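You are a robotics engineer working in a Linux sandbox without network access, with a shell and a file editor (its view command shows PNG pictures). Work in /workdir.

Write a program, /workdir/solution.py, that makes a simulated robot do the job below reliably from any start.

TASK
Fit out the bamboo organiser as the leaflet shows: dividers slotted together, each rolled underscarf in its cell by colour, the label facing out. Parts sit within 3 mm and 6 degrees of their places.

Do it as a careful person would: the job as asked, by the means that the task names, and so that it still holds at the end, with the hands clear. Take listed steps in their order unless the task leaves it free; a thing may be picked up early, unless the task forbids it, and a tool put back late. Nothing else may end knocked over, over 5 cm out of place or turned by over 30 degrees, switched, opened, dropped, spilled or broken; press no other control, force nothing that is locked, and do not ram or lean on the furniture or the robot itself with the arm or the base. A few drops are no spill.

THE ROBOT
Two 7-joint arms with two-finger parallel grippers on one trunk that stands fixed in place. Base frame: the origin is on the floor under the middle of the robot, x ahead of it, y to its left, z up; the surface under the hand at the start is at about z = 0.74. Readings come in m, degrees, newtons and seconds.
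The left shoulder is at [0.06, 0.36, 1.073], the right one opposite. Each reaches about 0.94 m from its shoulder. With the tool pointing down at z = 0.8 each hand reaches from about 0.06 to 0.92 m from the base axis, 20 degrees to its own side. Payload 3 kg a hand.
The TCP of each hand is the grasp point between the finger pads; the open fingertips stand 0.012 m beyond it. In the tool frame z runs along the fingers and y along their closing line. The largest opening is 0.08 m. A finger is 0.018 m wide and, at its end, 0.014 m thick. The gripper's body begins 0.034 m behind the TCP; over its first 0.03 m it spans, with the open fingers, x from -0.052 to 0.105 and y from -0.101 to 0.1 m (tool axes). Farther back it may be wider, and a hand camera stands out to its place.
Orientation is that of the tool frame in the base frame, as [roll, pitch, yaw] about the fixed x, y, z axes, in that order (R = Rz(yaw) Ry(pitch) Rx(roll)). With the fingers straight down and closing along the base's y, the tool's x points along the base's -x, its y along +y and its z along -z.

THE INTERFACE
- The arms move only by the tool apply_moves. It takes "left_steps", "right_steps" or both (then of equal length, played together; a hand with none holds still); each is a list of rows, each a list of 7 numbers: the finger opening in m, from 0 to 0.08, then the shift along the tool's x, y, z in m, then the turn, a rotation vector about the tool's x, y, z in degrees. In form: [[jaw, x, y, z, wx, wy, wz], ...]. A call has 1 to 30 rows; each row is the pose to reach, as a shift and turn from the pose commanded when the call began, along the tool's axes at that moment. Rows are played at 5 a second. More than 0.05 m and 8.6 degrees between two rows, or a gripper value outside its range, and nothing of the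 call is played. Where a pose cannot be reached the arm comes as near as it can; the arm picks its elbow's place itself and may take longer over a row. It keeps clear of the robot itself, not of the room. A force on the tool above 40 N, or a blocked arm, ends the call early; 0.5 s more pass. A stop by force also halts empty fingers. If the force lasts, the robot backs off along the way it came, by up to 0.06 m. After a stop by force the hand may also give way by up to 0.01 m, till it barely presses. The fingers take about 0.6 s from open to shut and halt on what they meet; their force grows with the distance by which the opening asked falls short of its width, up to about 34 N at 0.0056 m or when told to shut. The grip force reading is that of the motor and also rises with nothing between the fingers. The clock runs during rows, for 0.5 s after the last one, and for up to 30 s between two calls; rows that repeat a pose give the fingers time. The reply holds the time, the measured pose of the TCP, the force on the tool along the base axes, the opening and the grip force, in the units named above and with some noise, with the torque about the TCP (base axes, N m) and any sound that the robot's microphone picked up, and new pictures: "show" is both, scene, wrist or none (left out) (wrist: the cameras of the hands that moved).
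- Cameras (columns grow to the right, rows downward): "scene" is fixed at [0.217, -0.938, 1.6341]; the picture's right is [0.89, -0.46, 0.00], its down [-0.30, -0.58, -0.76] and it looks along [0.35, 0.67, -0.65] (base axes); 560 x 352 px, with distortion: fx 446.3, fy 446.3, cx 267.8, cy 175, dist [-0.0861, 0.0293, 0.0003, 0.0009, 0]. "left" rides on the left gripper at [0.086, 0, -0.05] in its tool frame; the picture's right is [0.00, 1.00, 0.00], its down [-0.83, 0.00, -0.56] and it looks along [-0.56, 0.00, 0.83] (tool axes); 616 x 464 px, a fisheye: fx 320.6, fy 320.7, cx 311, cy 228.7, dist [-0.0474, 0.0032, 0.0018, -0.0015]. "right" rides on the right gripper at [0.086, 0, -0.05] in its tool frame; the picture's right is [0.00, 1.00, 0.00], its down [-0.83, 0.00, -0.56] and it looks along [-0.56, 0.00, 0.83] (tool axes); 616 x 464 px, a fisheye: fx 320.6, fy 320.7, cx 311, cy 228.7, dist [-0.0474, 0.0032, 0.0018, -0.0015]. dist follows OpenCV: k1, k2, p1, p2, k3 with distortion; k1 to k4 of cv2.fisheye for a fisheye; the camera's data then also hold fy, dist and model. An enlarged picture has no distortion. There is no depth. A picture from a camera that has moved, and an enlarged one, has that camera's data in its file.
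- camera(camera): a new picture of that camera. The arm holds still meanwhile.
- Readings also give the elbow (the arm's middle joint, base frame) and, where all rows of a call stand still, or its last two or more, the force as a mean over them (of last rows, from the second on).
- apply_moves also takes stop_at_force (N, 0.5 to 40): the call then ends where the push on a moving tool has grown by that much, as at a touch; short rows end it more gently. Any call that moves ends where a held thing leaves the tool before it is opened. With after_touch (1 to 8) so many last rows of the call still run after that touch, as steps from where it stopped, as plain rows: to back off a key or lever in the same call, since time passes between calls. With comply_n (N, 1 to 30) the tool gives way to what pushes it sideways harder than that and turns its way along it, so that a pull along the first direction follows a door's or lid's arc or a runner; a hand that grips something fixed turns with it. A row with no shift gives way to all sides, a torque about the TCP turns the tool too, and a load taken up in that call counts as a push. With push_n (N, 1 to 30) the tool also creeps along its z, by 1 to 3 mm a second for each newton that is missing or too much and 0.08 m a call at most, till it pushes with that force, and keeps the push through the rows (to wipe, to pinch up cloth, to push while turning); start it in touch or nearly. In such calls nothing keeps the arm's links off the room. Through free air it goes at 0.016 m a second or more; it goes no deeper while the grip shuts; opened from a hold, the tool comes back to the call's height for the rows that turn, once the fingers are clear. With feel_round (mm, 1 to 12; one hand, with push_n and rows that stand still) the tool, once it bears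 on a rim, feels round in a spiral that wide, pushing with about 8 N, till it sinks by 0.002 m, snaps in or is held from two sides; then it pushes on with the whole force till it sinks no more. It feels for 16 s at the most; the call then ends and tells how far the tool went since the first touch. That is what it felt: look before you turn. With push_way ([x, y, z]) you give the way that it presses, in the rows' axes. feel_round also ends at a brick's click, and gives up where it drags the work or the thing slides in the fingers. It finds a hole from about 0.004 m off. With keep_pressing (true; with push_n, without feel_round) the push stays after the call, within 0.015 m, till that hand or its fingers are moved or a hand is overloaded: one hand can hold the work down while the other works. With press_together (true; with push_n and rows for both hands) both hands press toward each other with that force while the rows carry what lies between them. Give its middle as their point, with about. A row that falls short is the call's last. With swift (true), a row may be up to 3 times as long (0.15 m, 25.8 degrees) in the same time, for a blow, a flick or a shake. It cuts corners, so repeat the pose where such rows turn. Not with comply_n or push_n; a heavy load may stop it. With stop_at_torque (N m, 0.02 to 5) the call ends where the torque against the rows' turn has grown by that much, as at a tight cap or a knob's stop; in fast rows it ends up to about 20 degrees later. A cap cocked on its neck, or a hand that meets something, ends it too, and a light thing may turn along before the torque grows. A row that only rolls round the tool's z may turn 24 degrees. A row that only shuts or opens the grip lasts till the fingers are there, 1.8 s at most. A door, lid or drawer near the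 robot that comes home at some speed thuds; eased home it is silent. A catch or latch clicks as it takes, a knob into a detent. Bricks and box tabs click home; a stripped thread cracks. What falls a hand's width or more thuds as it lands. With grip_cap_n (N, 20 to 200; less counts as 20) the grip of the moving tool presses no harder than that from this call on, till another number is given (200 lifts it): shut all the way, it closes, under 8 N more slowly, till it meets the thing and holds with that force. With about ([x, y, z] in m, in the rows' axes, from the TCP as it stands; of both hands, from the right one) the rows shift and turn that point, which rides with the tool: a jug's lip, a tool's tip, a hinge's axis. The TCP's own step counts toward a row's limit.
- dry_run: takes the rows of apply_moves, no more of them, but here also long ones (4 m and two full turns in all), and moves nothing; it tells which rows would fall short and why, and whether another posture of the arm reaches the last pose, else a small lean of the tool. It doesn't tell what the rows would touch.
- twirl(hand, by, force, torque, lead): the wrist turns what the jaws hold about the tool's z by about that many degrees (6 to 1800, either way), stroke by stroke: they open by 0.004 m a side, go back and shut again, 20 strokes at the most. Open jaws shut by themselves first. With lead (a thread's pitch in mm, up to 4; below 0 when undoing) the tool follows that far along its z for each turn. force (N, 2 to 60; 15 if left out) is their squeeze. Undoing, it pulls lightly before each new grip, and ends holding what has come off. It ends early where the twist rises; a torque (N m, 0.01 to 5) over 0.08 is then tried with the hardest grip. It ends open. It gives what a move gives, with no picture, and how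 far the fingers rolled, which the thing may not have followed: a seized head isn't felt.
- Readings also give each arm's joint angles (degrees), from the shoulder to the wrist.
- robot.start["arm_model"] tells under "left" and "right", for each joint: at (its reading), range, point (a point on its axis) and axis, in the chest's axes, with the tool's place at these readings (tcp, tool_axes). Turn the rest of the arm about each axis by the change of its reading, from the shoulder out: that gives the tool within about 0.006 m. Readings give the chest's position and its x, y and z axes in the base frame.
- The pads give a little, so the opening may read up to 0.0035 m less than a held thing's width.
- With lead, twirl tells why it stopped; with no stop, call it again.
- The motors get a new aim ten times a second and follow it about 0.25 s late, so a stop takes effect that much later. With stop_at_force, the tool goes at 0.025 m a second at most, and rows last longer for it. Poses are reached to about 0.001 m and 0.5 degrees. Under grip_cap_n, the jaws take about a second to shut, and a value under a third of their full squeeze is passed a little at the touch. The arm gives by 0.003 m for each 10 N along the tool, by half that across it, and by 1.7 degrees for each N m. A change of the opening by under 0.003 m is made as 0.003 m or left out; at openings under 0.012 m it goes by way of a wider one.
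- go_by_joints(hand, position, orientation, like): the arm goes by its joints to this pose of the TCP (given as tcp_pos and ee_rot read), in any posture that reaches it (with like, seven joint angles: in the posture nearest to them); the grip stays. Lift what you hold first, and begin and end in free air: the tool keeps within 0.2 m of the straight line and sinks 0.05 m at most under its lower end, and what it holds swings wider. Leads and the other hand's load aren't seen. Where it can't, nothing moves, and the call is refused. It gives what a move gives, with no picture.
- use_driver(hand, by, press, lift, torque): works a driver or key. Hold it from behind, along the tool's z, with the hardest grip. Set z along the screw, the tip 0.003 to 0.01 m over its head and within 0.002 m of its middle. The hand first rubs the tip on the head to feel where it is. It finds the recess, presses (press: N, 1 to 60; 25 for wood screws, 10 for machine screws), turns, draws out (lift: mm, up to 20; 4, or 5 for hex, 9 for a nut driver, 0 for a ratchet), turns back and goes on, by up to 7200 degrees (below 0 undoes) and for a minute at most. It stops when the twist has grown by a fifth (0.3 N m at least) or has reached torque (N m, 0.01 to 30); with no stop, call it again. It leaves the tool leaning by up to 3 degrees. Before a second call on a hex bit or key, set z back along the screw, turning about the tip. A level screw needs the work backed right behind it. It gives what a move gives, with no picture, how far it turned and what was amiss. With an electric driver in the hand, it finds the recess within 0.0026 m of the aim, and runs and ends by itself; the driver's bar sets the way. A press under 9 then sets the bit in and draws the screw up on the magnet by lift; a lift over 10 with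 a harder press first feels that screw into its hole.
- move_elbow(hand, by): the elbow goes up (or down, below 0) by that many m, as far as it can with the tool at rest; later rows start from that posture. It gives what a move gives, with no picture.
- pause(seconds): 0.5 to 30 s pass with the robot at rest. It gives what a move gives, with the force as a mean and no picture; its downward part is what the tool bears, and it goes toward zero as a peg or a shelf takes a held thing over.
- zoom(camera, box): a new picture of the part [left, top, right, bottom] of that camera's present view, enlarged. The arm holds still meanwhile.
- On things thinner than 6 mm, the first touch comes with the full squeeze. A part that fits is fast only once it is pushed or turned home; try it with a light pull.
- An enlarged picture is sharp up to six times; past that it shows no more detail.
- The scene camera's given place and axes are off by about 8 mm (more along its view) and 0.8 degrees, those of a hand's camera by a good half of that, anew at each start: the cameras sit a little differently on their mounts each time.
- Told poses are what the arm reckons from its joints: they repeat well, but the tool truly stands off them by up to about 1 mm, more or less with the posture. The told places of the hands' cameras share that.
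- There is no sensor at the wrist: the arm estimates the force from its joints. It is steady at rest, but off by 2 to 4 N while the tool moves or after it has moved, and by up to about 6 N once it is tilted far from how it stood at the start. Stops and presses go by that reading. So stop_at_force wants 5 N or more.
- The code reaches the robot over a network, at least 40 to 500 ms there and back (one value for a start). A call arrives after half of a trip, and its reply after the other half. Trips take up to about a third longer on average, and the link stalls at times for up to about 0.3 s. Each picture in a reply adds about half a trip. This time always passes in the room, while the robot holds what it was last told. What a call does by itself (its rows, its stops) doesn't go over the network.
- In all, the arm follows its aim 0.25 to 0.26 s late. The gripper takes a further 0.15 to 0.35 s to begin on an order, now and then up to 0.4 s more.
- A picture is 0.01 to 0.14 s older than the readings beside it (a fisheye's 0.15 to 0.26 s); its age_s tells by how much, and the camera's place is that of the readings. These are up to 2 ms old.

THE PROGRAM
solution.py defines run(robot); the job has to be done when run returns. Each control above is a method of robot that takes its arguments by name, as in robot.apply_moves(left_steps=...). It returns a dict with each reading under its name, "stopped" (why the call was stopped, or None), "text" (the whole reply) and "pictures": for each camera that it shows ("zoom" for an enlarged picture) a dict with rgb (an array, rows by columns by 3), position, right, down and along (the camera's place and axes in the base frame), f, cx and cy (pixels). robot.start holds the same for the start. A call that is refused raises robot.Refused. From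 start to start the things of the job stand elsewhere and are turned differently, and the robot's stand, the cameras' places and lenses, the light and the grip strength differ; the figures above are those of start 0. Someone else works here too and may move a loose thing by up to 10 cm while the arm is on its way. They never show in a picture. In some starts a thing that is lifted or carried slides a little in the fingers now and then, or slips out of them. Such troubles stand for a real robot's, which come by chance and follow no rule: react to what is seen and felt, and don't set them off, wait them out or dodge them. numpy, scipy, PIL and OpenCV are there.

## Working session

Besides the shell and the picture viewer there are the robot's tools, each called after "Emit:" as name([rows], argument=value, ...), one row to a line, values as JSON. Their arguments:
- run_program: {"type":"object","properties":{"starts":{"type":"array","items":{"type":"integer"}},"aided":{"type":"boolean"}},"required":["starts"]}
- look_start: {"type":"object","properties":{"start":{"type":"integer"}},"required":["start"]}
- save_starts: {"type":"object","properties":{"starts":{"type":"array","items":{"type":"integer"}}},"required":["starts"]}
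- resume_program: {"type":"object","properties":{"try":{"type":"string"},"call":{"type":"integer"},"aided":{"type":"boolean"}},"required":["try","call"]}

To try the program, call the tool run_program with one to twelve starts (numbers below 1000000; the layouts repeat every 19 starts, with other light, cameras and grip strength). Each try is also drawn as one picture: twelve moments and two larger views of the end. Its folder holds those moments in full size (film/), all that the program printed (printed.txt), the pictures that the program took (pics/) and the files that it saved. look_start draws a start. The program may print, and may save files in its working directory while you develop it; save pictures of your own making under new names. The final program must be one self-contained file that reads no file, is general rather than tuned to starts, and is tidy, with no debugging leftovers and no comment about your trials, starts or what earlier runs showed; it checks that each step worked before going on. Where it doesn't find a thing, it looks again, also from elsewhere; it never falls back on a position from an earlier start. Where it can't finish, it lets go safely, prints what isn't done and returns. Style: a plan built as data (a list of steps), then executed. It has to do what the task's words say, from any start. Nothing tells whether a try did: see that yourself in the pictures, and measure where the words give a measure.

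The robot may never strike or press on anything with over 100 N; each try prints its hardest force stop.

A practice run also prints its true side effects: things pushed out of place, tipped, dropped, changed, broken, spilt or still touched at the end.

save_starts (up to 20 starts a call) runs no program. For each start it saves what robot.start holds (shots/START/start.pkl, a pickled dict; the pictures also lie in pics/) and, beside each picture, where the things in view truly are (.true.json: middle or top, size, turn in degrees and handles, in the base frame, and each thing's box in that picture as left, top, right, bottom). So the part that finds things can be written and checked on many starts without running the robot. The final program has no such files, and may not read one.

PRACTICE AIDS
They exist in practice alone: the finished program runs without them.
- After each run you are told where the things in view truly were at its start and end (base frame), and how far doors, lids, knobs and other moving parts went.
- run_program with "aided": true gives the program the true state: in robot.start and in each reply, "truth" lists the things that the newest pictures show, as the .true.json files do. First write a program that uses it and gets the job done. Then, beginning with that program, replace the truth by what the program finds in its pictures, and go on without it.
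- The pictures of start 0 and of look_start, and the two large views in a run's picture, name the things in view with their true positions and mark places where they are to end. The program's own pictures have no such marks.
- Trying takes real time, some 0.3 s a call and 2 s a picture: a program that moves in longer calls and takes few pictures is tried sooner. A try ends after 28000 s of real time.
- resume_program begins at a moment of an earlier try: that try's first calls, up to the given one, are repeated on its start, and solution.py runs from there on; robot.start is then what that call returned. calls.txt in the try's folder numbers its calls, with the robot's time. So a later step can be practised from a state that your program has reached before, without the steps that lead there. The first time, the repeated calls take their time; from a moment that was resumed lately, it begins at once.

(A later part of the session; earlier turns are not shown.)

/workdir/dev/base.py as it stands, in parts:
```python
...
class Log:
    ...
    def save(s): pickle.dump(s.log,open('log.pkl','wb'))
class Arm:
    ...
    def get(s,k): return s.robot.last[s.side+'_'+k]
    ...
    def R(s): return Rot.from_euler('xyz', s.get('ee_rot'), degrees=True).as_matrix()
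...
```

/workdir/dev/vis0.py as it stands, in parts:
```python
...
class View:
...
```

```bash
mkdir -p /workdir/src && cd /workdir && cat > src/a_head.py <<'E'
"""Fit out the bamboo organiser: four dividers, nine rolled underscarves and the label.

Lengths are in mm and angles in degrees. Poses are 4x4 matrices in the base frame. A hand's
frame lies at its TCP with x away from its camera, y along the closing line and z to the wrist.
"""
from dataclasses import dataclass, field
from itertools import product

import cv2
import numpy as np
from numpy.linalg import inv, norm
from scipy.ndimage import gaussian_filter1d, maximum_filter
from scipy.optimize import least_squares, linear_sum_assignment
from scipy.spatial.transform import Rotation


class Setback(Exception):
    """A step did not work out; the text says what was seen or felt."""


E
cat > src/b_geom.py <<'E'
# ---------------------------------------------------------------- geometry

def frame(x=0.0, y=0.0, z=0.0, yaw=0.0, pitch=0.0, roll=0.0):
    """A pose, or a stack of them where arrays are given. Positive pitch lifts the x axis."""
    x, y, z, yaw, pitch, roll = np.broadcast_arrays(x, y, z, yaw, pitch, roll)
    angles = np.stack([yaw, -pitch, roll], -1).reshape(-1, 3)
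    pose = np.tile(np.eye(4), x.shape + (1, 1))
    pose[..., :3, :3] = Rotation.from_euler("ZYX", angles, degrees=True).as_matrix().reshape(x.shape + (3, 3))
    pose[..., :3, 3] = np.stack([x, y, z], -1)
    return pose


def frames(*choices):
    """The stack of poses for all combinations of the choices for x, y, z, yaw, pitch and roll."""
    return frame(*np.array(list(product(*map(np.atleast_1d, choices))), float).T)


def numbers(pose):
    """The inverse of frame."""
    angles = Rotation.from_matrix(pose[..., :3, :3]).as_euler("ZYX", degrees=True) * [1, -1, 1]
    return np.concatenate([pose[..., :3, 3], angles], -1)


def place(pose, points):
    return np.asarray(points, float) @ np.swapaxes(pose[..., :3, :3], -1, -2) + (
        pose[:3, 3] if pose.ndim == 2 else pose[:, None, :3, 3])


def unit(vectors):
    return vectors / np.maximum(norm(vectors, axis=-1, keepdims=True), 1e-12)


def wrap(angle, period=360.0):
    return (angle + period / 2) % period - period / 2


def angle_between(a, b):
    return np.degrees(np.arccos(np.clip((unit(a) * unit(b)).sum(-1), -1, 1)))


def face_normals(directions):
    i, j = np.triu_indices(directions.shape[-2], 1)
    return unit(np.cross(directions[..., i, :], directions[..., j, :]) + [0, 0, 1e-9])


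@dataclass
class Solid:
    """Convex pieces, each spanned from its centre by half-lengths along shared directions."""
    centres: np.ndarray
    halves: np.ndarray
    directions: np.ndarray = field(default_factory=lambda: np.eye(3))

    @staticmethod
    def blocks(*spans):
        spans = np.array(spans, float).reshape(-1, 3, 2)
        return Solid(spans.mean(2), np.ptp(spans, axis=2) / 2)

    @staticmethod
    def cylinder(radius, height):
        turn = np.radians(np.arange(0, 180, 30))
        directions = np.vstack([np.c_[np.cos(turn), np.sin(turn), np.zeros(6)], [0, 0, 1]])
        return Solid(np.zeros((1, 3)), np.array([[radius * np.tan(np.pi / 12)] * 6 + [height / 2]]), directions)

    def at(self, pose):
        return Solid(place(pose, self.centres), self.halves, self.directions @ pose[:3, :3].T)

    def gaps(self, poses, others, enough=40.0):
        """For this solid carried to each pose, its least gap to the others (by separating axes)."""
        result = np.full(len(poses), enough)
        centres = place(poses, self.centres)
        directions = self.directions @ np.swapaxes(poses[:, :3, :3], 1, 2)
        radii = norm(self.halves, axis=1) * (1 if len(self.directions) == 3 else 1.6)
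        for other in others:
            spread = other.halves @ abs(other.directions)
            outside = np.maximum(abs(centres[:, :, None] - other.centres) - spread, 0)
            near = (norm(outside, axis=-1) - radii[:, None]).min((1, 2)) < result
            if not near.any():
                continue
            theirs = np.broadcast_to(other.directions, (near.sum(),) + other.directions.shape)
            axes = np.swapaxes(face_normals(np.concatenate([directions[near], theirs], 1)), 1, 2)
            apart = abs((centres[near] @ axes)[:, :, None] - (other.centres @ axes)[:, None])
            apart -= (self.halves @ abs(directions[near] @ axes))[:, :, None]
            apart -= (other.halves @ abs(theirs @ axes))[:, None]
            result[near] = np.minimum(result[near], apart.max(-1).min((1, 2)))
        return result

    def hides(self, points, eye, grown=0.0):
        """Which of the points this solid hides from the eye."""
        axes = face_normals(self.directions).T
        half = self.halves @ abs(self.directions @ axes) + grown
        start = (points[:, None] - self.centres) @ axes
        way = ((eye - points) @ axes)[:, None] + 1e-9
        ends = (-half - start) / way, (half - start) / way
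        return (np.minimum(*ends).max(-1).clip(0) < np.maximum(*ends).min(-1).clip(None, 1)).any(1)


E
cat > src/c_arm.py <<'E'
# ---------------------------------------------------------------- the arms

TOOL_TO_HAND = np.diag([-1.0, 1.0, -1.0])
CAMERA_IN_HAND = np.array([-86.0, 0.0, 50.0])
FINGERTIP = 12.0


def hand_solid(jaw):
    fingers = [(-wide, wide, side * jaw / 2, side * (jaw / 2 + thick), low, high) for side in (-1, 1)
               for wide, thick, low, high in ((9, 14, -12, 6), (10, 20, 6, 15), (11, 27, 15, 34))]
    return Solid.blocks(*fingers, (-27, 27, -102, 102, 34, 110), (25, 52, -20, 20, 36, 75),
                        (-105, -25, -18, 18, 36, 92), (-85, 85, -85, 85, 110, 300))


class Link:
    """The robot's controls, keeping the newest readings."""

    def __init__(self, robot):
        self.robot, self.readings = robot, robot.start

    def call(self, control, **arguments):
        try:
            reply = getattr(self.robot, control)(**arguments)
        except self.robot.Refused as refusal:
            raise Setback(f"{control} was refused: {refusal}") from refusal
        if "left_tcp_pos" in reply:
            self.readings = reply
        return reply


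class Arm:
    def __init__(self, link, side):
        self.link, self.side = link, side
        self.jaw = 80.0
        self.held = None
        self.mount = np.zeros(6)
        start = link.robot.start
        model, axes = start["arm_model"][side], np.array(start["chest axes"])
        chest = np.array(start["chest position"])
        self.joints_then, self.limits = np.array(model["at"]), np.array(model["range"])
        self.pivots = (np.array(model["point"]) @ axes + chest) * 1000
        self.axes = unit(np.array(model["axis"]) @ axes)
        self.tcp_then = (np.array(model["tcp"]) @ axes + chest) * 1000
        self.hand_then = (np.array(model["tool_axes"]) @ axes).T @ TOOL_TO_HAND
        self.sense = np.sign(self.axes[0, 2])
        self.rest = frame(380, self.pivots[0, 1] * 0.93, 1050)

    def reading(self, name):
        return np.array(self.link.readings[f"{self.side}_{name}"])

    @property
    def pose(self):
        pose = frame(*self.reading("tcp_pos") * 1000)
        pose[:3, :3] = Rotation.from_euler("xyz", self.reading("ee_rot"), degrees=True).as_matrix() @ TOOL_TO_HAND
        return pose

    @property
    def width(self):
        return float(self.reading("width")) * 1000

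    def bearing(self, points):
        return np.degrees(np.arctan2(points[..., 1] - self.pivots[0, 1], points[..., 0] - self.pivots[0, 0]))

    def numbers(self, poses):
        """As numbers(), with the yaw that lies within the travel of the last joint."""
        values = numbers(poses)
        middle = self.bearing(values) - self.sense * self.limits[6].mean()
        values[..., 3] = middle + wrap(values[..., 3] - middle)
        return values

    def forward(self, joints):
        turn, shift = np.tile(np.eye(3), (len(joints), 1, 1)), np.zeros((len(joints), 3))
        pivots, axes = [], []
        for pivot, axis, angle in zip(self.pivots, self.axes, np.radians(joints - self.joints_then).T):
            pivots.append(turn @ pivot + shift)
            axes.append(turn @ axis)
            turn = turn @ Rotation.from_rotvec(angle[:, None] * axis).as_matrix()
            shift = pivots[-1] - turn @ pivot
        return turn @ self.tcp_then + shift, turn @ self.hand_then, np.stack(pivots, 1), np.stack(axes, 1)

    def ease(self, poses):
        """How many degrees the elbow-up posture for each pose stays from the joints' ends and full stretch."""
        values = self.numbers(poses)
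        joints = np.tile([0.0, 25, 0, 115, 0, 40, 0], (len(poses), 1))
        joints[:, 0] = self.sense * self.bearing(values)
        joints[:, 6] = joints[:, 0] - self.sense * values[:, 3]
        free = [0, 1, 3, 4, 5, 6]
        for _ in range(14):
            tcp, hand, pivots, axes = self.forward(joints)
            twist = Rotation.from_matrix(poses[:, :3, :3] @ np.swapaxes(hand, 1, 2)).as_rotvec()
            error = np.c_[poses[:, :3, 3] - tcp, 300 * twist]
            slopes = np.concatenate([np.cross(axes, tcp[:, None] - pivots), 300 * axes], 2)[:, free]
            step = np.linalg.solve(slopes @ np.swapaxes(slopes, 1, 2) + 30 * np.eye(6), slopes @ error[..., None])[..., 0]
            joints[:, free] += np.degrees(step / np.maximum(1, abs(step).max(1, keepdims=True) / 0.35))
        room = np.minimum(joints - self.limits[:, 0], self.limits[:, 1] - joints)
        room[:, 3] = np.minimum(room[:, 3] + 5, joints[:, 3] - 30)
        return np.where(norm(error, axis=1) < 2, room.min(1), -1.0)

    def path(self, stops, stride, turn):
        """Poses from the present one through the stops, at most a stride and a turn apart."""
        values = self.numbers(np.array([self.pose, *stops]))
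        legs = []
        for a, b in zip(values, values[1:]):
            count = max(norm((b - a)[:3]) / stride, abs(b - a)[3:].sum() / turn, 1)
            legs.append(np.linspace(a, b, int(np.ceil(count)) + 1)[1:])
        return frame(*np.vstack(legs).T)

    def move(self, *stops, stride=40.0, turn=8.0, jaw=None, guard=None):
        """Go through the stops, a stride per row. True if the guard force ended the move."""
        self.jaw = self.jaw if jaw is None else jaw
        path = self.path(stops, stride, turn)
        for first in range(0, len(path), 30):
            steps = inv(self.pose) @ path[first:first + 30]
            turns = Rotation.from_matrix(steps[:, :3, :3]).as_rotvec(degrees=True) @ TOOL_TO_HAND
            rows = np.c_[np.full(len(steps), self.jaw / 1000), steps[:, :3, 3] @ TOOL_TO_HAND / 1000, turns]
            reply = self.link.call("apply_moves", **{f"{self.side}_steps": rows.tolist()},
                                   **({"stop_at_force": guard} if guard else {}))
            if self.held and self.width < self.held.kind.thickness / 2:
                lost, self.held = self.held, None
                lost.known = False
                raise Setback(f"the {lost.name} is no longer between the fingers")
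            if guard and "force" in (reply["stopped"] or ""):
                return True
            if reply["stopped"]:
                raise Setback(reply["stopped"])
        if stops and norm(self.pose[:3, 3] - stops[-1][:3, 3]) > 6:
            raise Setback(f"the {self.side} hand fell short of its aim")
        return False

    def set_jaw(self, jaw):
        self.jaw = jaw
        self.link.call("apply_moves", **{f"{self.side}_steps": [[jaw / 1000, 0, 0, 0, 0, 0, 0]]})

    def look(self):
        return View(self.link.call("camera", camera=self.side)["pictures"][self.side], self)


E
python3 - <<'E'
import pickle,numpy as np
from scipy.spatial.transform import Rotation as Rot
np.set_printoptions(precision=4,suppress=True)
L=pickle.load(open('/workdir/runs/005_start0/log.pkl','rb'))
for n,kw,r in L:
    if n=='camera':
        print({k:v for k,v in r['pictures']['left'].items() if k!='rgb'}); print([k for k in r]); break
for n,kw,r in L:
    if n=='camera' and 'left_tcp_pos' in r:
        p=r['pictures']['left']; R=Rot.from_euler('xyz',r['left_ee_rot'],degrees=True).as_matrix()
        C=np.array([p['right'],p['down'],p['along']])
        print(r['left_ee_rot'],(np.array(p['position'])-r['left_tcp_pos']-R@[0.086,0,-0.05])*1000,(C@R)[2],(C@R)[0])
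E
```

```text
Traceback (most recent call last):
  File "<stdin>", line 7, in <module>
KeyError: 'left'
```

```bash
cd /workdir && python3 - <<'E'
import pickle,numpy as np
from scipy.spatial.transform import Rotation as Rot
np.set_printoptions(precision=4,suppress=True)
L=pickle.load(open('/workdir/runs/005_start0/log.pkl','rb'))
done=set()
for n,kw,r in L:
    if n in('camera','zoom') and n not in done:
        done.add(n)
        print(n,kw,{c:{k:v for k,v in p.items() if k!='rgb'} for c,p in r['pictures'].items()}); print([k for k in r])
last=None
for n,kw,r in L:
    if 'left_tcp_pos' in r: last=r
    if 'left' in r.get('pictures',{}):
        p=r['pictures']['left']; R=Rot.from_euler('xyz',last['left_ee_rot'],degrees=True).as_matrix()
        C=np.array([p['right'],p['down'],p['along']])
        print(n,last['left_ee_rot'],(np.array(p['position'])-last['left_tcp_pos']-R@[0.086,0,-0.05])*1000,(C@R)[2],(C@R)[0])
E
```

```text
camera {'camera': 'right'} {'right': {'position': array([ 0.4499, -0.2264,  0.9459]), 'right': array([-1.    ,  0.0003, -0.0015]), 'down': array([-0.0014,  0.1837,  0.983 ]), 'along': array([ 0.0005,  0.983 , -0.1837]), 'f': 320.6, 'cx': 311.0, 'cy': 228.7, 'fy': 320.7, 'dist': array([-0.0474,  0.0032,  0.0018, -0.0015]), 'model': 'fisheye', 'age_s': 0.169}}
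['stopped', 'text', 'taken', 'truth', 'pictures']
zoom {'camera': 'right', 'box': [190, 60, 430, 300]} {'zoom': {'position': array([ 0.4498, -0.2265,  0.9459]), 'right': array([-1.    ,  0.0005, -0.0014]), 'down': array([-0.0013,  0.1839,  0.983 ]), 'along': array([ 0.0008,  0.983 , -0.1839]), 'f': 686.3, 'cx': 310.7, 'cy': 442.0, 'age_s': 0.167}}
['stopped', 'text', '2.14 times; it has an f, cx and cy of its own', 'truth', 'pictures']
start [-180.0, 0.0, -180.0] [-0.8 -0.1  0.3] [-0.5629 -0.0003  0.8265] [0.0006 1.     0.0007]
apply_moves [179.9, 0.5, 176.8] [-0.6968 -0.3377  0.4525] [-0.562  -0.0005  0.827 ] [0.0006 1.     0.0009]
apply_moves [-179.8, -0.1, 176.8] [-0.6311 -0.17    0.3503] [-0.5618 -0.0002  0.8272] [-0.0007  1.     -0.0003]
apply_moves [-180.0, -0.1, 177.1] [-0.6974 -0.3466  0.15  ] [-0.562  -0.0002  0.8271] [0.0002 1.     0.0004]
apply_moves [-179.7, -0.1, 163.1] [-0.8738 -0.1255  0.2507] [-0.563  -0.0006  0.8264] [-0.0005  1.      0.0005]
apply_moves [179.8, 0.0, 163.0] [-0.7068 -0.3771  0.4003] [-0.5623  0.      0.8269] [0.0009 1.     0.0006]
apply_moves [179.8, 0.0, 163.0] [-0.8068 -0.2771  0.3003] [-0.5622 -0.0004  0.827 ] [0.0004 1.0001 0.0008]
apply_moves [-179.6, 0.0, 176.9] [-0.8447 -0.0993  0.2012] [-0.5626 -0.0013  0.8268] [-0.0008  1.      0.0009]
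apply_moves [179.9, 0.1, 177.3] [-0.7043 -0.1681  0.2503] [-0.5631 -0.0008  0.8265] [-0.0008  1.      0.0004]
apply_moves [179.7, -0.2, 176.8] [-0.7943 -0.3295  0.4008] [-0.5619 -0.001   0.8272] [-0.0007  1.      0.0008]
apply_moves [180.0, -0.2, 163.2] [-1.0381 -0.1061  0.2001] [-0.5618 -0.0013  0.8273] [-0.0011  1.0001  0.0009]
apply_moves [-180.0, 0.2, 162.8] [-0.7798 -0.2823  0.1005] [-0.5631 -0.0007  0.8264] [0.     1.     0.0007]
apply_moves [-180.0, 0.2, 162.8] [-0.9798 -0.1823  0.4005] [-0.5633 -0.0005  0.8263] [0.0002 1.     0.0008]
apply_moves [-179.9, -0.1, 177.2] [-0.5942 -0.484   0.3501] [-0.5628 -0.      0.8266] [-0.0001  1.     -0.    ]
apply_moves [180.0, -0.1, 177.2] [-0.79    0.1032 -0.05  ] [-0.5623 -0.0012  0.827 ] [-0.0009  1.      0.001 ]
apply_moves [180.0, 0.0, 176.7] [-0.4426  0.0495  0.3   ] [-0.5631 -0.0012  0.8264] [-0.0007  1.      0.0009]
apply_moves [-179.8, 0.2, 73.0] [-0.5617 -0.0576  0.2008] [-0.5627  0.0005  0.8267] [-0.0007  1.     -0.001 ]
apply_moves [179.8, -0.1, 73.0] [-0.4515 -0.2097  0.3503] [-0.5628  0.0003  0.8265] [-0.0008  1.0001 -0.0009]
apply_moves [179.8, -0.1, 73.0] [-0.5515  0.2903  0.1503] [-0.5627  0.0005  0.8266] [-0.0003  1.     -0.001 ]
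apply_moves [180.0, 0.0, 176.9] [-1.0258 -0.2508  0.2   ] [-0.562  -0.      0.8272] [-0.0002  1.     -0.0001]
apply_moves [179.9, 0.0, 177.3] [-1.0914 -0.164   0.1001] [-0.5622 -0.0013  0.827 ] [-0.0004  1.      0.0012]
apply_moves [179.9, -0.1, 176.8] [-0.4165 -0.4086  0.3501] [-0.5629 -0.0011  0.8265] [0.0001 1.0001 0.0014]
apply_moves [179.9, 0.1, 72.9] [-0.5297  0.0929  0.1503] [-0.563   0.0007  0.8266] [-0.0008  1.     -0.0014]
apply_moves [179.9, 0.1, 72.9] [-0.5297 -0.0071  0.2503] [-0.5628 -0.0002  0.8265] [-0.0007  1.     -0.0003]
apply_moves [179.9, 0.1, 72.9] [-0.6297 -0.1071  0.3503] [-0.5624  0.0002  0.8269] [-0.0005  1.     -0.0007]
apply_moves [-179.9, -0.1, -2.8] [-0.3058 -0.716   0.3501] [-0.5617 -0.0001  0.8274] [-0.0008  1.     -0.0003]
apply_moves [-179.9, -0.1, 176.9] [-1.0178 -0.2332  0.1501] [-0.5631 -0.0006  0.8264] [-0.0008  1.      0.0001]
apply_moves [-179.9, -0.1, 176.8] [-1.0262 -0.1829  0.3501] [-0.563  -0.0003  0.8265] [-0.0005  1.      0.0001]
apply_moves [179.8, 0.1, 176.8] [-1.0374 -0.4313  0.2505] [-0.5621 -0.0003  0.8271] [0.0008 1.     0.001 ]
apply_moves [179.8, 0.1, 177.2] [-0.7071 -0.231   0.0505] [-0.5621 -0.0004  0.8271] [0.0003 1.     0.0006]
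apply_moves [179.7, -0.2, -17.0] [-0.5513 -0.3576  0.3008] [-0.5627  0.001   0.8268] [ 0.0004  1.     -0.0009]
apply_moves [-179.7, 0.3, -17.0] [-0.1149 -0.4295  0.2517] [-0.5611  0.0007  0.8277] [ 0.0003  1.     -0.0006]
apply_moves [-179.8, -0.2, -17.0] [-0.2238 -0.1403  0.3004] [-0.5625  0.0012  0.8267] [ 0.0006  1.     -0.0011]
apply_moves [179.9, -0.1, -17.0] [-0.2841 -0.165   0.3501] [-0.5614  0.0012  0.8275] [ 0.0008  1.     -0.0008]
```

```bash
cd /workdir/dev && python3 g1.py cam | tail -8; python3 g1.py tcp | tail -8
```

```text
2 [ 8.1699 -0.3157 -1.5274] [-0.4847 -0.0452  0.1221] [0.6483 0.0668] 163.05029818814828 [789.2745 203.6665 176.8827   7.879 ] 0.17695478923083438
254 0.14 [ 0.0756  0.0449 -0.0358] 0.13
193 0.17 [ 0.0124 -0.1565 -0.0537] 0.14
254 0.1 [ 0.0235  0.0585 -0.0426] 0.09
163 0.22 [0.0513 0.0947 0.2046] 0.2
132 0.23 [-0.1088 -0.0418 -0.0513] 0.25
121 0.41 [-0.0943 -0.1485 -0.2607] 0.28
126 0.21 [-0.0387 -0.0047 -0.0711] 0.18
2 [ 8.0338  0.1293 -2.6608] [-0.4289 -0.0538  0.0579] [0.6489 0.0669] 163.10320510171076 [789.9427 204.0753 177.2217   7.9248] 0.18747025470530865
254 0.2 [ 0.1102 -0.0253 -0.2036] 0.14
195 0.13 [-0.0676  0.0224  0.0934] 0.11
254 0.12 [ 0.0788 -0.0029 -0.0163] 0.09
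163 0.27 [0.017  0.0383 0.2688] 0.21
133 0.22 [-0.0088  0.0058  0.0406] 0.21
121 0.55 [-0.5025 -0.0863 -0.372 ] 0.34
127 0.19 [-0.0809 -0.03   -0.1446] 0.17
```

```bash
cd /workdir && python3 - <<'E'
import pickle,numpy as np
from PIL import Image,ImageDraw
L=pickle.load(open('/workdir/runs/005_start0/log.pkl','rb'))
ims=[]
for i,(n,kw,r) in enumerate(L):
    for c,p in r.get('pictures',{}).items():
        if c in('left',) and n!='start':
            ims.append((i,r['left_tcp_pos'],r['left_width'],p['rgb']))
print([(i,np.round(t,3).tolist(),w) for i,t,w,_ in ims])
sel=[ims[k] for k in (0,2,3,13,15,25,28,29,30)]
M=Image.new('RGB',(3*500,3*377))
for k,(i,t,w,rgb) in enumerate(sel):
    im=Image.fromarray(rgb).resize((500,377),Image.LANCZOS); ImageDraw.Draw(im).text((3,3),f'{i} {t} {w}',fill=(255,255,0)); M.paste(im,((k%3)*500,(k//3)*377))
M.save('/tmp/m.png')
E
```

```text
[(10, [0.576, 0.407, 0.84], 0.0199), (12, [0.574, 0.408, 0.778], 0.0035), (13, [0.574, 0.408, 0.845], 0.0035), (16, [0.641, 0.04, 0.83], 0.0035), (18, [0.641, 0.04, 0.781], 0.0035), (20, [0.641, 0.04, 0.85], 0.0156), (21, [0.572, 0.371, 0.84], 0.0195), (23, [0.572, 0.37, 0.778], 0.0035), (24, [0.572, 0.37, 0.845], 0.0035), (27, [0.657, 0.094, 0.83], 0.0035), (29, [0.657, 0.093, 0.781], 0.0035), (31, [0.657, 0.093, 0.849], 0.0156), (32, [0.569, 0.332, 0.841], 0.0195), (34, [0.57, 0.332, 0.778], 0.0035), (35, [0.57, 0.332, 0.845], 0.0035), (38, [0.618, 0.076, 0.83], 0.0035), (40, [0.618, 0.076, 0.781], 0.0035), (42, [0.618, 0.076, 0.85], 0.0156), (43, [0.569, 0.295, 0.84], 0.0195), (45, [0.568, 0.293, 0.778], 0.0035), (46, [0.568, 0.294, 0.845], 0.0035), (49, [0.68, 0.057, 0.83], 0.0035), (51, [0.679, 0.058, 0.781], 0.0035), (53, [0.68, 0.058, 0.85], 0.0156), (54, [0.541, 0.256, 0.84], 0.0195), (56, [0.591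, 0.255, 0.84], 0.0195), (57, [0.591, 0.254, 0.792], 0.0195), (58, [0.592, 0.255, 0.792], 0.0012), (59, [0.59, 0.255, 0.86], 0.0012), (63, [0.651, 0.161, 0.842], 0.0012), (64, [0.652, 0.16, 0.83], 0.0012), (66, [0.651, 0.16, 0.803], 0.0012), (68, [0.651, 0.161, 0.87], 0.0121)]
```

View /tmp/m.png

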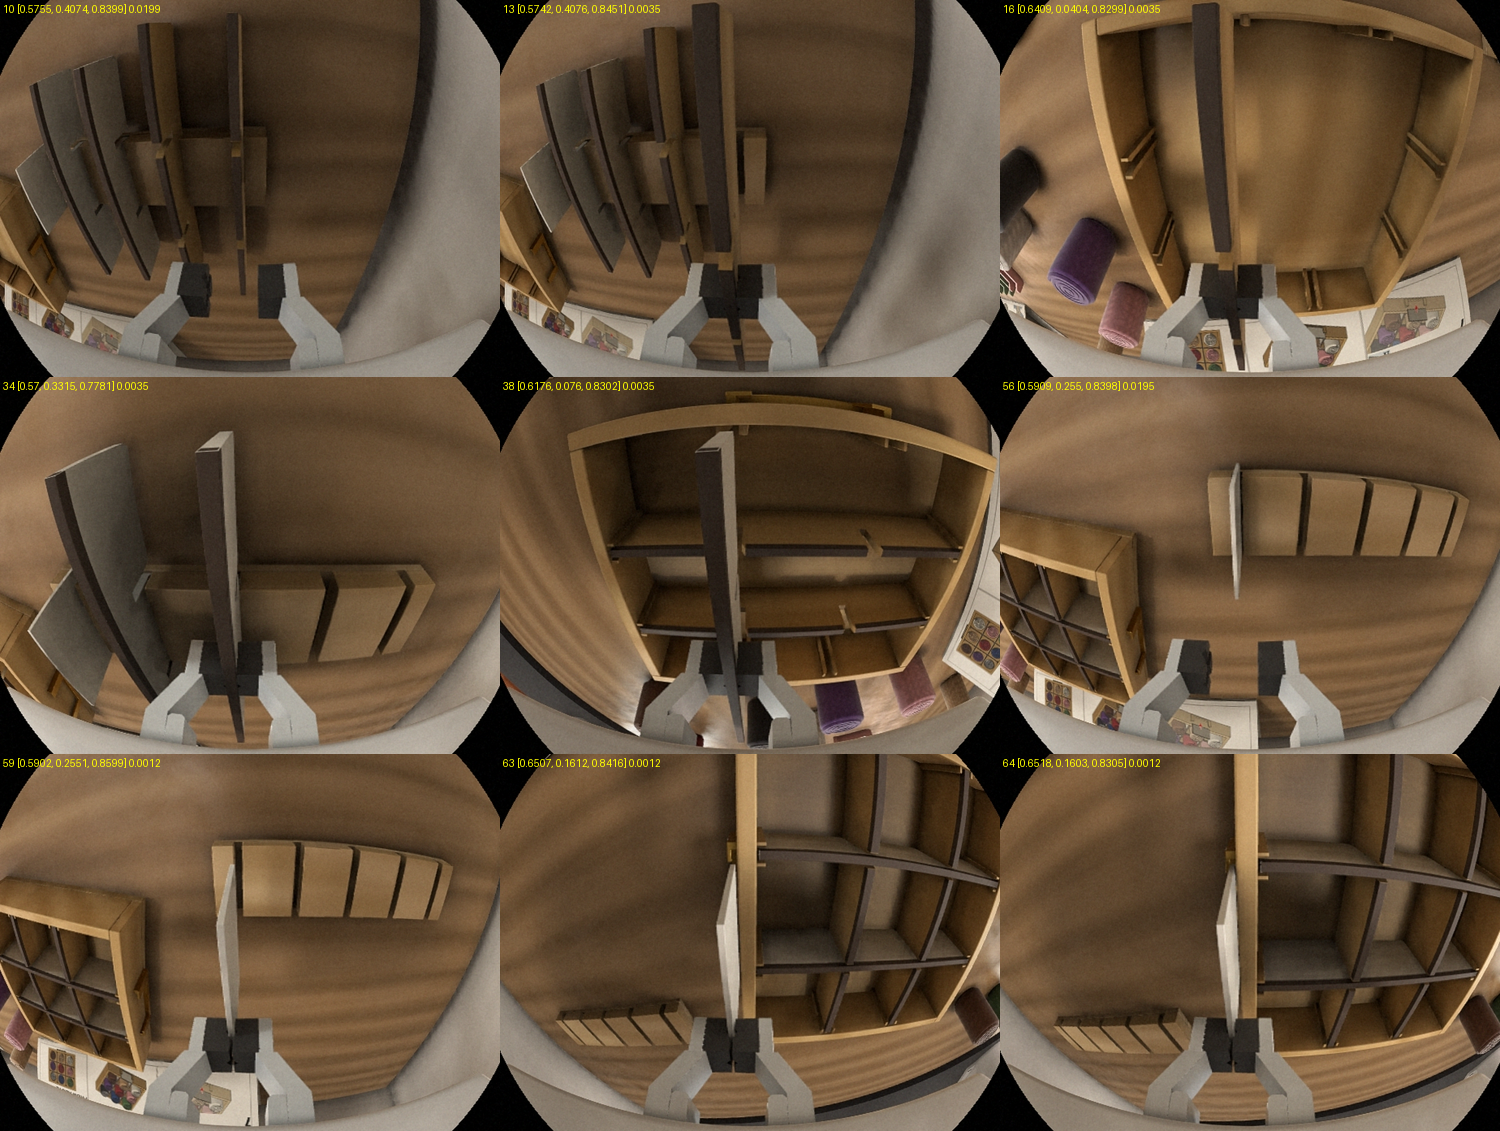

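```bash
cd /workdir && python3 - <<'E'
import pickle,numpy as np,sys
sys.path.insert(0,'dev')
from vis0 import *
from PIL import Image,ImageDraw
L=pickle.load(open('/workdir/runs/005_start0/log.pkl','rb'))
last=None; out=[]
for i,(n,kw,r) in enumerate(L):
    if 'left_tcp_pos' in r: last=r
    if n=='zoom':
        print(i,kw,last['left_tcp_pos'],last['left_ee_rot'],last['left_width'],r['pictures']['zoom']['f'])
        out.append((i,r['pictures']['zoom'],last))
sel=[o for o in out if o[2]['left_width']<0.005 and o[2]['left_tcp_pos'][2]>0.82][:6]
M=Image.new('RGB',(3*500,2*500))
for k,(i,p,last) in enumerate(sel):
    im=Image.fromarray(p['rgb']).resize((500,500),Image.LANCZOS); ImageDraw.Draw(im).text((3,3),f'{i}',fill=(255,255,0)); M.paste(im,((k%3)*500,(k//3)*500))
M.save('/tmp/m.png')
E
```

```text
4 {'camera': 'right', 'box': [190, 60, 430, 300]} [0.4499, 0.1197, 0.9303] [179.8, -0.1, -179.8] 0.0199 686.3
7 {'camera': 'right', 'box': [190, 60, 430, 300]} [0.4501, 0.1199, 0.9302] [-179.9, 0.2, 90.0] 0.0199 686.3
8 {'camera': 'right', 'box': [260, 100, 360, 200]} [0.4501, 0.1199, 0.9302] [-179.9, 0.2, 90.0] 0.0199 1797.6
14 {'camera': 'left', 'box': [158, 10, 458, 310]} [0.5742, 0.4076, 0.8451] [-180.0, -0.1, 177.1] 0.0035 473.5
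25 {'camera': 'left', 'box': [158, 10, 458, 310]} [0.5717, 0.3697, 0.845] [179.7, -0.2, 176.8] 0.0035 473.5
36 {'camera': 'left', 'box': [158, 10, 458, 310]} [0.5695, 0.332, 0.8449] [180.0, 0.0, 176.7] 0.0035 473.5
47 {'camera': 'left', 'box': [158, 10, 458, 310]} [0.5678, 0.294, 0.8449] [179.9, -0.1, 176.8] 0.0035 473.5
60 {'camera': 'left', 'box': [208, 110, 408, 310]} [0.5902, 0.2551, 0.8599] [179.8, 0.1, 177.2] 0.0012 897.6
65 {'camera': 'left', 'box': [208, 110, 408, 310]} [0.6518, 0.1603, 0.8305] [-179.7, 0.3, -17.0] 0.0012 897.6
```

View /tmp/m.png

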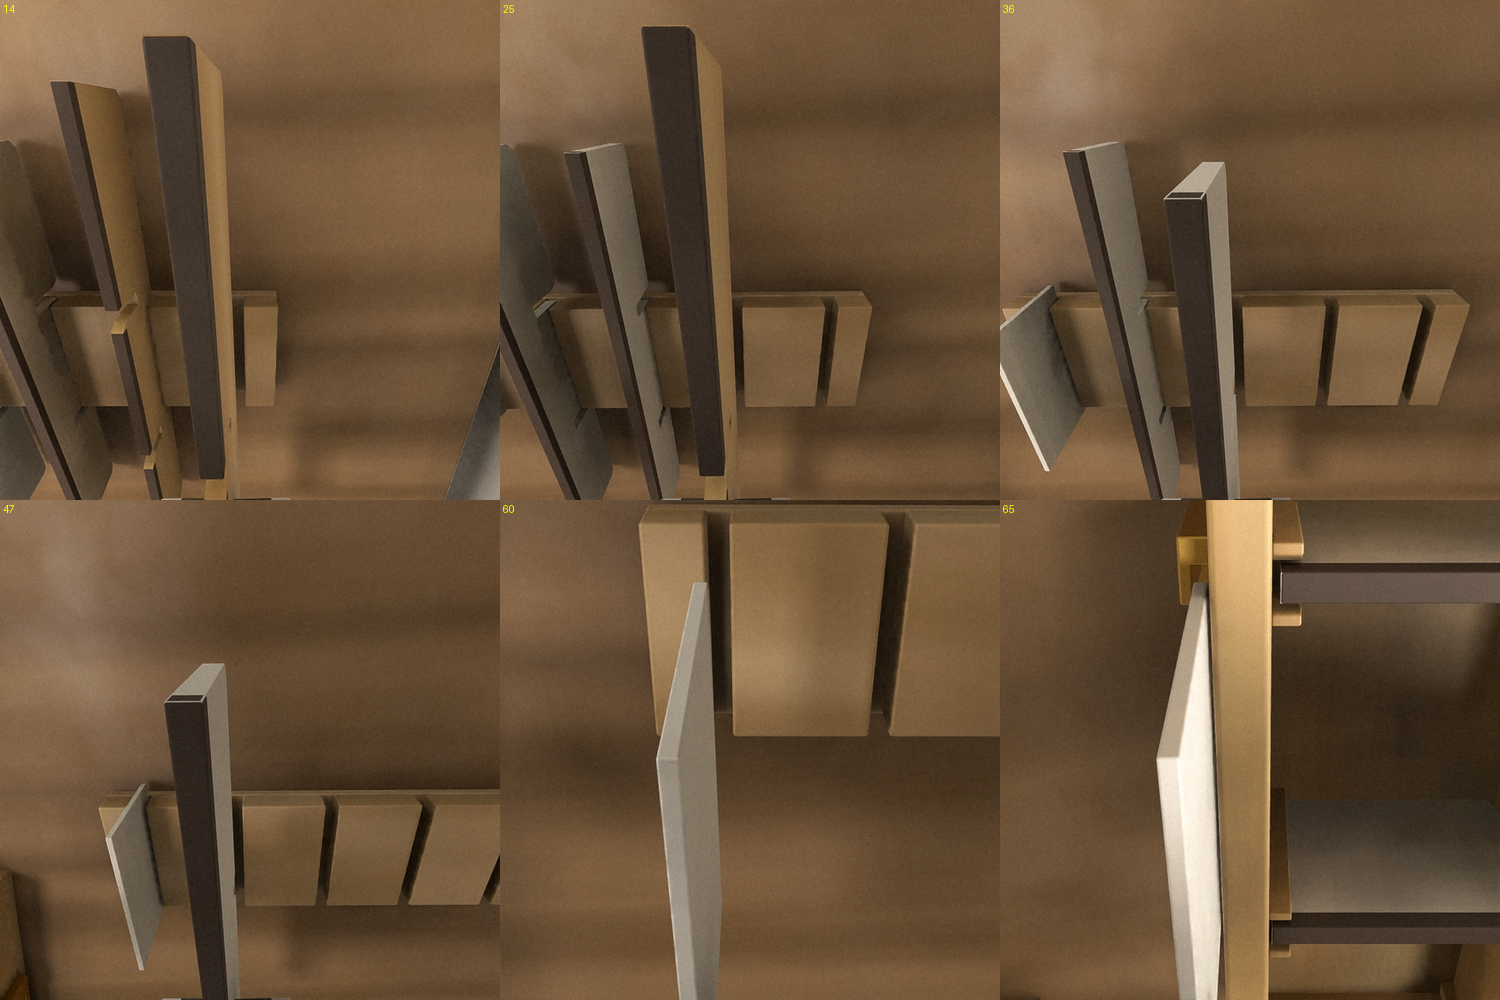

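```bash
cd /workdir && cat > src/d_vis.py <<'E'
# ---------------------------------------------------------------- seeing

class Outline:
    """Sample points on a shape's edges, each with its direction and the normals of the two faces there.

    A crease shows when either face is turned to the eye, any other edge only as a contour.
    """

    def __init__(self, edges, spacing=4.0):
        rows = []
        for a, b, first, second, crease in edges:
            a, b = np.array(a, float), np.array(b, float)
            count = max(1, round(norm(b - a) / spacing)) if norm(b - a) > 4.5 or crease else 3
            for share in (np.arange(count) + 0.5) / count:
                rows.append([a + share * (b - a), unit(b - a), first, second, [crease] * 3])
        rows = np.array(rows, float)
        self.points, self.ways, self.normals, self.crease = rows[:, 0], rows[:, 1], rows[:, 2:4], rows[:, 4, 0] > 0

    def shown(self, eye):
        facing = (self.normals * unit(eye - self.points)[:, None]).sum(-1) > 0
        return np.where(self.crease, facing.any(1), facing[:, 0] != facing[:, 1])


def block_edges(spans, crease=False):
    edges, axes = [], np.eye(3)
    for k, i, j in product(range(3), (0, 1), (0, 1)):
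        u, v = (k + 1) % 3, (k + 2) % 3
        corner = axes[u] * spans[2 * u + i] + axes[v] * spans[2 * v + j]
        edges.append((corner + axes[k] * spans[2 * k], corner + axes[k] * spans[2 * k + 1],
                      axes[u] * (2 * i - 1), axes[v] * (2 * j - 1), crease))
    return edges


def drawn_edges(corners, normal):
    return [(a, b, normal, normal, True) for a, b in zip(corners, corners[1:])]


def rectangle_edges(half_x, half_y, z):
    return drawn_edges([(i * half_x, j * half_y, z) for i, j in ((1, 1), (-1, 1), (-1, -1), (1, -1), (1, 1))], UP)


def cylinder_edges(radius, height, sides=40):
    turn = np.radians(np.arange(2 * sides + 3) * 180 / sides)
    ring = np.c_[np.cos(turn), np.sin(turn), 0 * turn]
    edges, top = [], UP * height / 2
    for k in range(0, 2 * sides, 2):
        a, b = radius * ring[k], radius * ring[k + 2]
        edges += [(a + top, b + top, UP, ring[k + 1], True), (a - top, b - top, -UP, ring[k + 1], True),
                  (b - top, b + top, ring[k + 1], ring[k + 3], False)]
    return edges


class View:
    """A hand camera's picture with the pose that it was taken from."""

    def __init__(self, picture, arm):
        self.arm, self.hand = arm, arm.pose
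        u, _, v = np.linalg.svd(np.array([picture["right"], picture["down"], picture["along"]]).T)
        self.told = frame(*place(self.hand, CAMERA_IN_HAND))
        self.told[:3, :3] = u @ v
        self.focal = np.array([picture["f"], picture.get("fy", picture["f"])])
        self.centre = np.array([picture["cx"], picture["cy"]])
        self.lens = np.r_[np.asarray(picture["dist"])[::-1], 1.0]
        self.log = np.log(cv2.GaussianBlur(picture["rgb"].astype(np.float32), (0, 0), 0.7) + 8)
        self.width = arm.width
        self.masked = None

    @property
    def camera(self):
        return self.told @ frame(*self.arm.mount)

    def pixels(self, points):
        """Where points given in the camera's frame appear."""
        across = np.maximum(norm(points[..., :2], axis=-1), 1e-9)
        angle = np.minimum(np.arctan2(across, points[..., 2]), 1.3)
        return points[..., :2] * (angle * np.polyval(self.lens, angle ** 2) / across)[..., None] * self.focal + self.centre

    def project(self, points):
        return self.pixels(place(inv(self.camera), points))

    def rays(self, pixels):
        flat = (pixels - self.centre) / self.focal
        angle = radius = norm(flat, axis=-1, keepdims=True).clip(1e-9, 1.15)
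        for _ in range(6):
            angle = radius / np.polyval(self.lens, angle ** 2)
        return np.concatenate([unit(flat) * np.sin(angle), np.cos(angle)], -1) @ self.camera[:3, :3].T

    def clear(self, pixels):
        """Which pixels lie within the lens's circle and beside the hand itself."""
        if self.masked is None or not np.array_equal(self.masked[0], self.arm.mount):
            rows, columns = self.log.shape[:2]
            grid = np.mgrid[1.5:columns:4, 1.5:rows:4].T
            eye = self.camera[:3, 3]
            hand = hand_solid(self.width, with_camera=False).at(self.hand)
            free = ~hand.hides(eye + 200 * self.rays(grid.reshape(-1, 2)), eye, 1.0).reshape(grid.shape[:2])
            free &= norm(grid - self.centre, axis=-1) < 300
            free = cv2.erode(free.astype(np.uint8), np.ones((3, 3)), borderValue=0)
            self.masked = self.arm.mount.copy(), free > 0
        free = self.masked[1]
        return free[(pixels[..., 1] // 4).astype(int).clip(0, free.shape[0] - 1),
                    (pixels[..., 0] // 4).astype(int).clip(0, free.shape[1] - 1)]

    def sees(self, points, solids=()):
        seen = self.clear(self.project(points))
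        for solid in solids:
            if seen.any():
                seen[seen] = ~solid.hides(points[seen], self.camera[:3, 3], 0.7)
        return seen

    def sample(self, pixels):
        """The picture's logarithm at these pixels."""
        flat = pixels.reshape(-1, 2).astype(np.float32)
        rows = np.pad(flat, ((0, -len(flat) % 1024 + 1024), (0, 0))).reshape(-1, 1024, 2)
        values = cv2.remap(self.log, rows, None, cv2.INTER_LINEAR, borderMode=cv2.BORDER_REPLICATE)
        return values.reshape(-1, 3)[:len(flat)].reshape(pixels.shape[:-1] + (3,))

    def profiles(self, pixels, normals, reach):
        """The strength of edges that lie across each normal, at every half pixel out to the reach."""
        offsets = np.arange(-2 * reach, 2 * reach + 1)[:, None, None] / 2
        along = np.arange(-2.0, 3.0)[:, None] * (normals[:, ::-1] * [-1, 1])[:, None, None]
        strips = self.sample(pixels[:, None, None] + offsets * normals[:, None, None] + along).mean(2)
        return 2 * norm(gaussian_filter1d(strips, 1.0, axis=1, order=1), axis=2)


E
sed -i 's/^def hand_solid(jaw):/def hand_solid(jaw, with_camera=True):/' src/c_arm.py
python3 - <<'E'
s=open('/workdir/src/c_arm.py').read()
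s=s.replace("""    return Solid.blocks(*fingers, (-27, 27, -102, 102, 34, 110), (25, 52, -20, 20, 36, 75),
                        (-105, -25, -18, 18, 36, 92), (-85, 85, -85, 85, 110, 300))""","""    rest = [(25, 52, -20, 20, 36, 75), (-105, -25, -18, 18, 36, 92), (-85, 85, -85, 85, 110, 300)]
    return Solid.blocks(*fingers, (-27, 27, -102, 102, 34, 110), *(rest if with_camera else []))""")
s=s.replace("""    def set_jaw(self, jaw):
        self.jaw = jaw
        self.link.call("apply_moves", **{f"{self.side}_steps": [[jaw / 1000, 0, 0, 0, 0, 0, 0]]})

    def look(self):
        return View(self.link.call("camera", camera=self.side)["pictures"][self.side], self)
""","""    def stay(self, jaw=None, **options):
        self.jaw = self.jaw if jaw is None else jaw
        return self.link.call("apply_moves", **{f"{self.side}_steps": [[self.jaw / 1000, 0, 0, 0, 0, 0, 0]]}, **options)

    def look(self):
        return View(self.stay(show="wrist")["pictures"][self.side], self)
""")
open('/workdir/src/c_arm.py','w').write(s)
s=open('/workdir/src/b_geom.py').read()
s=s.replace("def frame(x=0.0","UP = np.array([0.0, 0.0, 1.0])\n\n\ndef frame(x=0.0",1)
open('/workdir/src/b_geom.py','w').write(s)
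E
cat > dev/collect.py <<'E'
import pickle
class Log:
    def __init__(s, robot):
        s.robot=robot; s.start=robot.start; s.Refused=robot.Refused; s.log=[('start',{},robot.start)]
    def __getattr__(s, name):
        def f(**kw):
            r=getattr(s.robot,name)(**kw); s.log.append((name,kw,r)); return r
        return f
def view_poses(target,bearing,lean,distance):
    bearing,lean,distance=np.broadcast_arrays(bearing,lean,distance)
    poses=frame(0*distance,0,0,bearing,lean-22)
    back=frame(0*distance,0,0,bearing,lean)[...,:3,2]
    poses[...,:3,3]=target+back*distance[...,None]-poses[...,:3,:3]@CAMERA_IN_HAND
    return poses
def run(robot):
    robot=Log(robot)
    try: main(robot)
    finally: pickle.dump(robot.log,open('log.pkl','wb'))
def main(robot):
    link=Link(robot); L,R=Arm(link,'left'),Arm(link,'right')
    truth={}
    def upd():
        for t in link.readings.get('truth',[]): truth.setdefault(t['name'],t)
    upd()
    def shot(A,T):
        A.move(T,stride=48,turn=8.4); A.look(); upd()
    R.move(R.rest,stride=48)
    shot(L,frame(540,110,1050)); shot(L,frame(560,330,1020))
    t=truth['bamboo organiser']; b=t['yaw']; c=place(frame(*np.array(t['centre'])*1000,b),[0,2.5,25])
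    t=truth.get('organiser leaflet'); lx=t['centre'][0]*1000-75 if t else 820
    world=[Solid.blocks((0,1200,-900,900,700,830),(0,1200,545,600,700,1500),(lx+150,1300,-900,900,700,1500)),Solid.blocks((0,10,-400,400,0,310)).at(frame(lx-15,80,740,0,-29))]
    def wish(A,target,bearing,lean,dist):
        g=np.array(list(product(np.arange(-90,91,15),(-24,-16,-8,0,8,16),(0,30,60))),float)
        cost=abs(g[:,0])/15+abs(g[:,1])/8+g[:,2]/40
        P=view_poses(target,bearing+g[:,0],lean+g[:,1],dist+g[:,2])
        ok=(hand_solid(80).gaps(P,world)>15)&(A.ease(P)>12)&(lean+g[:,1]>=-2)
        for k in np.argsort(cost):
            if not ok[k]: continue
            for pull in (0,60,120):
                stops=[frame(-pull)@A.pose,frame(-pull)@P[k],P[k]] if pull else [P[k]]
                path=A.path(stops,25,8)
                if hand_solid(80).gaps(path,world).min()>8 and A.ease(path).min()>5:
                    print(A.side[0],g[k],pull,end='; ')
                    A.move(*stops,stride=48,turn=8.4); A.look(); upd(); return
        print('none',end='; ')
    def order(A,wishes):
        return sorted(wishes,key=lambda w:A.numbers(frame(*c,w[0]))[3])
    for w in order(L,[(b+90,32),(b-90,32),(b,6),(b+180,14)]): wish(L,c,w[0],w[1],250)
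    t=truth['label card']; y=wrap(t['yaw'],180); rc=place(frame(*np.array(t['centre'])*1000,y),[0,76,10])
    wish(L,rc,y+90,30,220); wish(L,rc,y,18,220)
    L.move(L.rest,stride=48,turn=8.4)
    for p in ((400,-260),(680,-260),(660,-40),(400,-40)): shot(R,frame(*p,1020))
    for w in [(-30,20),(30,36),(120,10)]: wish(R,c,w[0],w[1],250)
E
cat src/[a-d]_*.py dev/collect.py > solution.py && python3 -c "import solution"
```

```text
(no output)
```

Emit:
run_program(starts=[38,42], aided=true)

```text
start 38: the program crashed; ended at 42 s after 18 calls; force stops 0; side effects: none; picture: runs/009_start38/film.png
truly, at the start (base frame, m): bamboo organiser middle [0.65, 0.07, 0.765], turned 163.0 degrees; long divider middle [0.574, 0.408, 0.765], turned -3.0 degrees; short divider middle [0.57, 0.332, 0.765], turned -3.0 degrees; long divider middle [0.572, 0.37, 0.765], turned -3.0 degrees; short divider middle [0.568, 0.294, 0.765], turned -3.0 degrees; label card middle [0.566, 0.256, 0.768], turned -3.0 degrees; rolled underscarf middle [0.617, -0.222, 0.774], turned 69.0 degrees; rolled underscarf middle [0.884, -0.284, 0.774], turned -144.0 degrees; rolled underscarf middle [0.457, -0.083, 0.774], turned -155.0 degrees; rolled underscarf middle [0.754, -0.133, 0.774], turned -22.0 degrees; rolled underscarf middle [0.39, -0.292, 0.774], turned 158.0 degrees; rolled underscarf middle [0.663, -0.108, 0.774], turned -28.0 degrees; rolled underscarf middle [0.427, -0.163, 0.774], turned -180.0 degrees; rolled underscarf middle [0.577, -0.298, 0.774], turned 164.0 degrees; rolled underscarf middle [0.574, -0.147, 0.774], turned 79.0 degrees; divider rack middle [0.57, 0.332, 0.748], turned -93.0 degrees
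truly, at the end (base frame, m): bamboo organiser middle [0.65, 0.07, 0.765], turned 163.0 degrees; long divider middle [0.574, 0.408, 0.765], turned -3.0 degrees; short divider middle [0.57, 0.332, 0.765], turned -3.0 degrees; long divider middle [0.572, 0.37, 0.765], turned -3.0 degrees; short divider middle [0.568, 0.294, 0.765], turned -3.0 degrees; label card middle [0.566, 0.256, 0.768], turned -3.0 degrees; rolled underscarf middle [0.617, -0.222, 0.774], turned 69.0 degrees; rolled underscarf middle [0.884, -0.284, 0.774], turned -144.0 degrees; rolled underscarf middle [0.457, -0.083, 0.774], turned -155.0 degrees; rolled underscarf middle [0.754, -0.133, 0.774], turned -22.0 degrees; rolled underscarf middle [0.39, -0.292, 0.774], turned 158.0 degrees; rolled underscarf middle [0.663, -0.108, 0.774], turned -28.0 degrees; rolled underscarf middle [0.427, -0.163, 0.774], turned -180.0 degrees; rolled underscarf middle [0.577, -0.298, 0.774], turned 164.0 degrees; rolled underscarf middle [0.574, -0.147, 0.774], turned 79.0 degrees; divider rack middle [0.57, 0.332, 0.748], turned -93.0 degrees
l [0. 0. 0.] 0; l [0. 0. 0.] 0; l [0. 0. 0.] 0; l [-15.   0.   0.] 0; l [0. 0. 0.] 0; l [0. 0. 0.] 0; Traceback (most recent call last):
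  File "<frozen runpy>", line 203, in _run_module_as_main
  File "<frozen runpy>", line 88, in _run_code
  File "solution.py", line 397, in run
    try: main(robot)
         ~~~~^^^^^^^
  File "solution.py", line 431, in main
    L.move(L.rest,stride=48,turn=8.4)
    ~~~~~~^^^^^^^^^^^^^^^^^^^^^^^^^^^
  File "solution.py", line 244, in move
    raise Setback(reply["stopped"])
<run_path>.Setback: stopped in row 5 (left hand): the arm was blocked; the commanded pose is now the measured one

start 42: the program ran to its end; ended at 59 s after 32 calls; force stops 0; side effects: none; picture: runs/009_start42/film.png
truly, at the start (base frame, m): bamboo organiser middle [0.707, 0.126, 0.765], turned -76.0 degrees; long divider middle [0.661, 0.429, 0.765], turned -22.0 degrees; short divider middle [0.632, 0.359, 0.765], turned -22.0 degrees; long divider middle [0.647, 0.394, 0.765], turned -22.0 degrees; short divider middle [0.618, 0.324, 0.765], turned -22.0 degrees; label card middle [0.603, 0.288, 0.768], turned -22.0 degrees; rolled underscarf middle [0.631, -0.13, 0.774], turned -92.0 degrees; rolled underscarf middle [0.825, -0.272, 0.774], turned 154.0 degrees; rolled underscarf middle [0.466, -0.021, 0.774], turned 97.0 degrees; rolled underscarf middle [0.787, -0.064, 0.774], turned -155.0 degrees; rolled underscarf middle [0.638, -0.296, 0.774], turned -114.0 degrees; rolled underscarf middle [0.63, -0.045, 0.774], turned -132.0 degrees; rolled underscarf middle [0.5, -0.141, 0.774], turned 128.0 degrees; rolled underscarf middle [0.722, -0.253, 0.774], turned 85.0 degrees; rolled underscarf middle [0.78, -0.137, 0.774], turned 91.0 degrees; divider rack middle [0.632, 0.359, 0.748], turned -112.0 degrees
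truly, at the end (base frame, m): bamboo organiser middle [0.707, 0.126, 0.765], turned -76.0 degrees; long divider middle [0.661, 0.429, 0.765], turned -22.0 degrees; short divider middle [0.632, 0.359, 0.765], turned -22.0 degrees; long divider middle [0.647, 0.394, 0.765], turned -22.0 degrees; short divider middle [0.618, 0.324, 0.765], turned -22.0 degrees; label card middle [0.603, 0.288, 0.768], turned -22.0 degrees; rolled underscarf middle [0.631, -0.13, 0.774], turned -92.0 degrees; rolled underscarf middle [0.825, -0.272, 0.774], turned 154.0 degrees; rolled underscarf middle [0.466, -0.021, 0.774], turned 97.0 degrees; rolled underscarf middle [0.787, -0.064, 0.774], turned -155.0 degrees; rolled underscarf middle [0.638, -0.296, 0.774], turned -114.0 degrees; rolled underscarf middle [0.63, -0.045, 0.774], turned -132.0 degrees; rolled underscarf middle [0.5, -0.141, 0.774], turned 128.0 degrees; rolled underscarf middle [0.722, -0.253, 0.774], turned 85.0 degrees; rolled underscarf middle [0.78, -0.137, 0.774], turned 91.0 degrees; organiser leaflet middle [0.959, 0.083, 0.873], turned -93.0 degrees
l [0. 0. 0.] 0; l [0. 0. 0.] 0; l [0. 0. 0.] 0; l [-15.   0.   0.] 0; l [0. 0. 0.] 0; l [0. 0. 0.] 0; r [0. 8. 0.] 0; r [0. 0. 0.] 0; r [30.  0.  0.] 0;
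```

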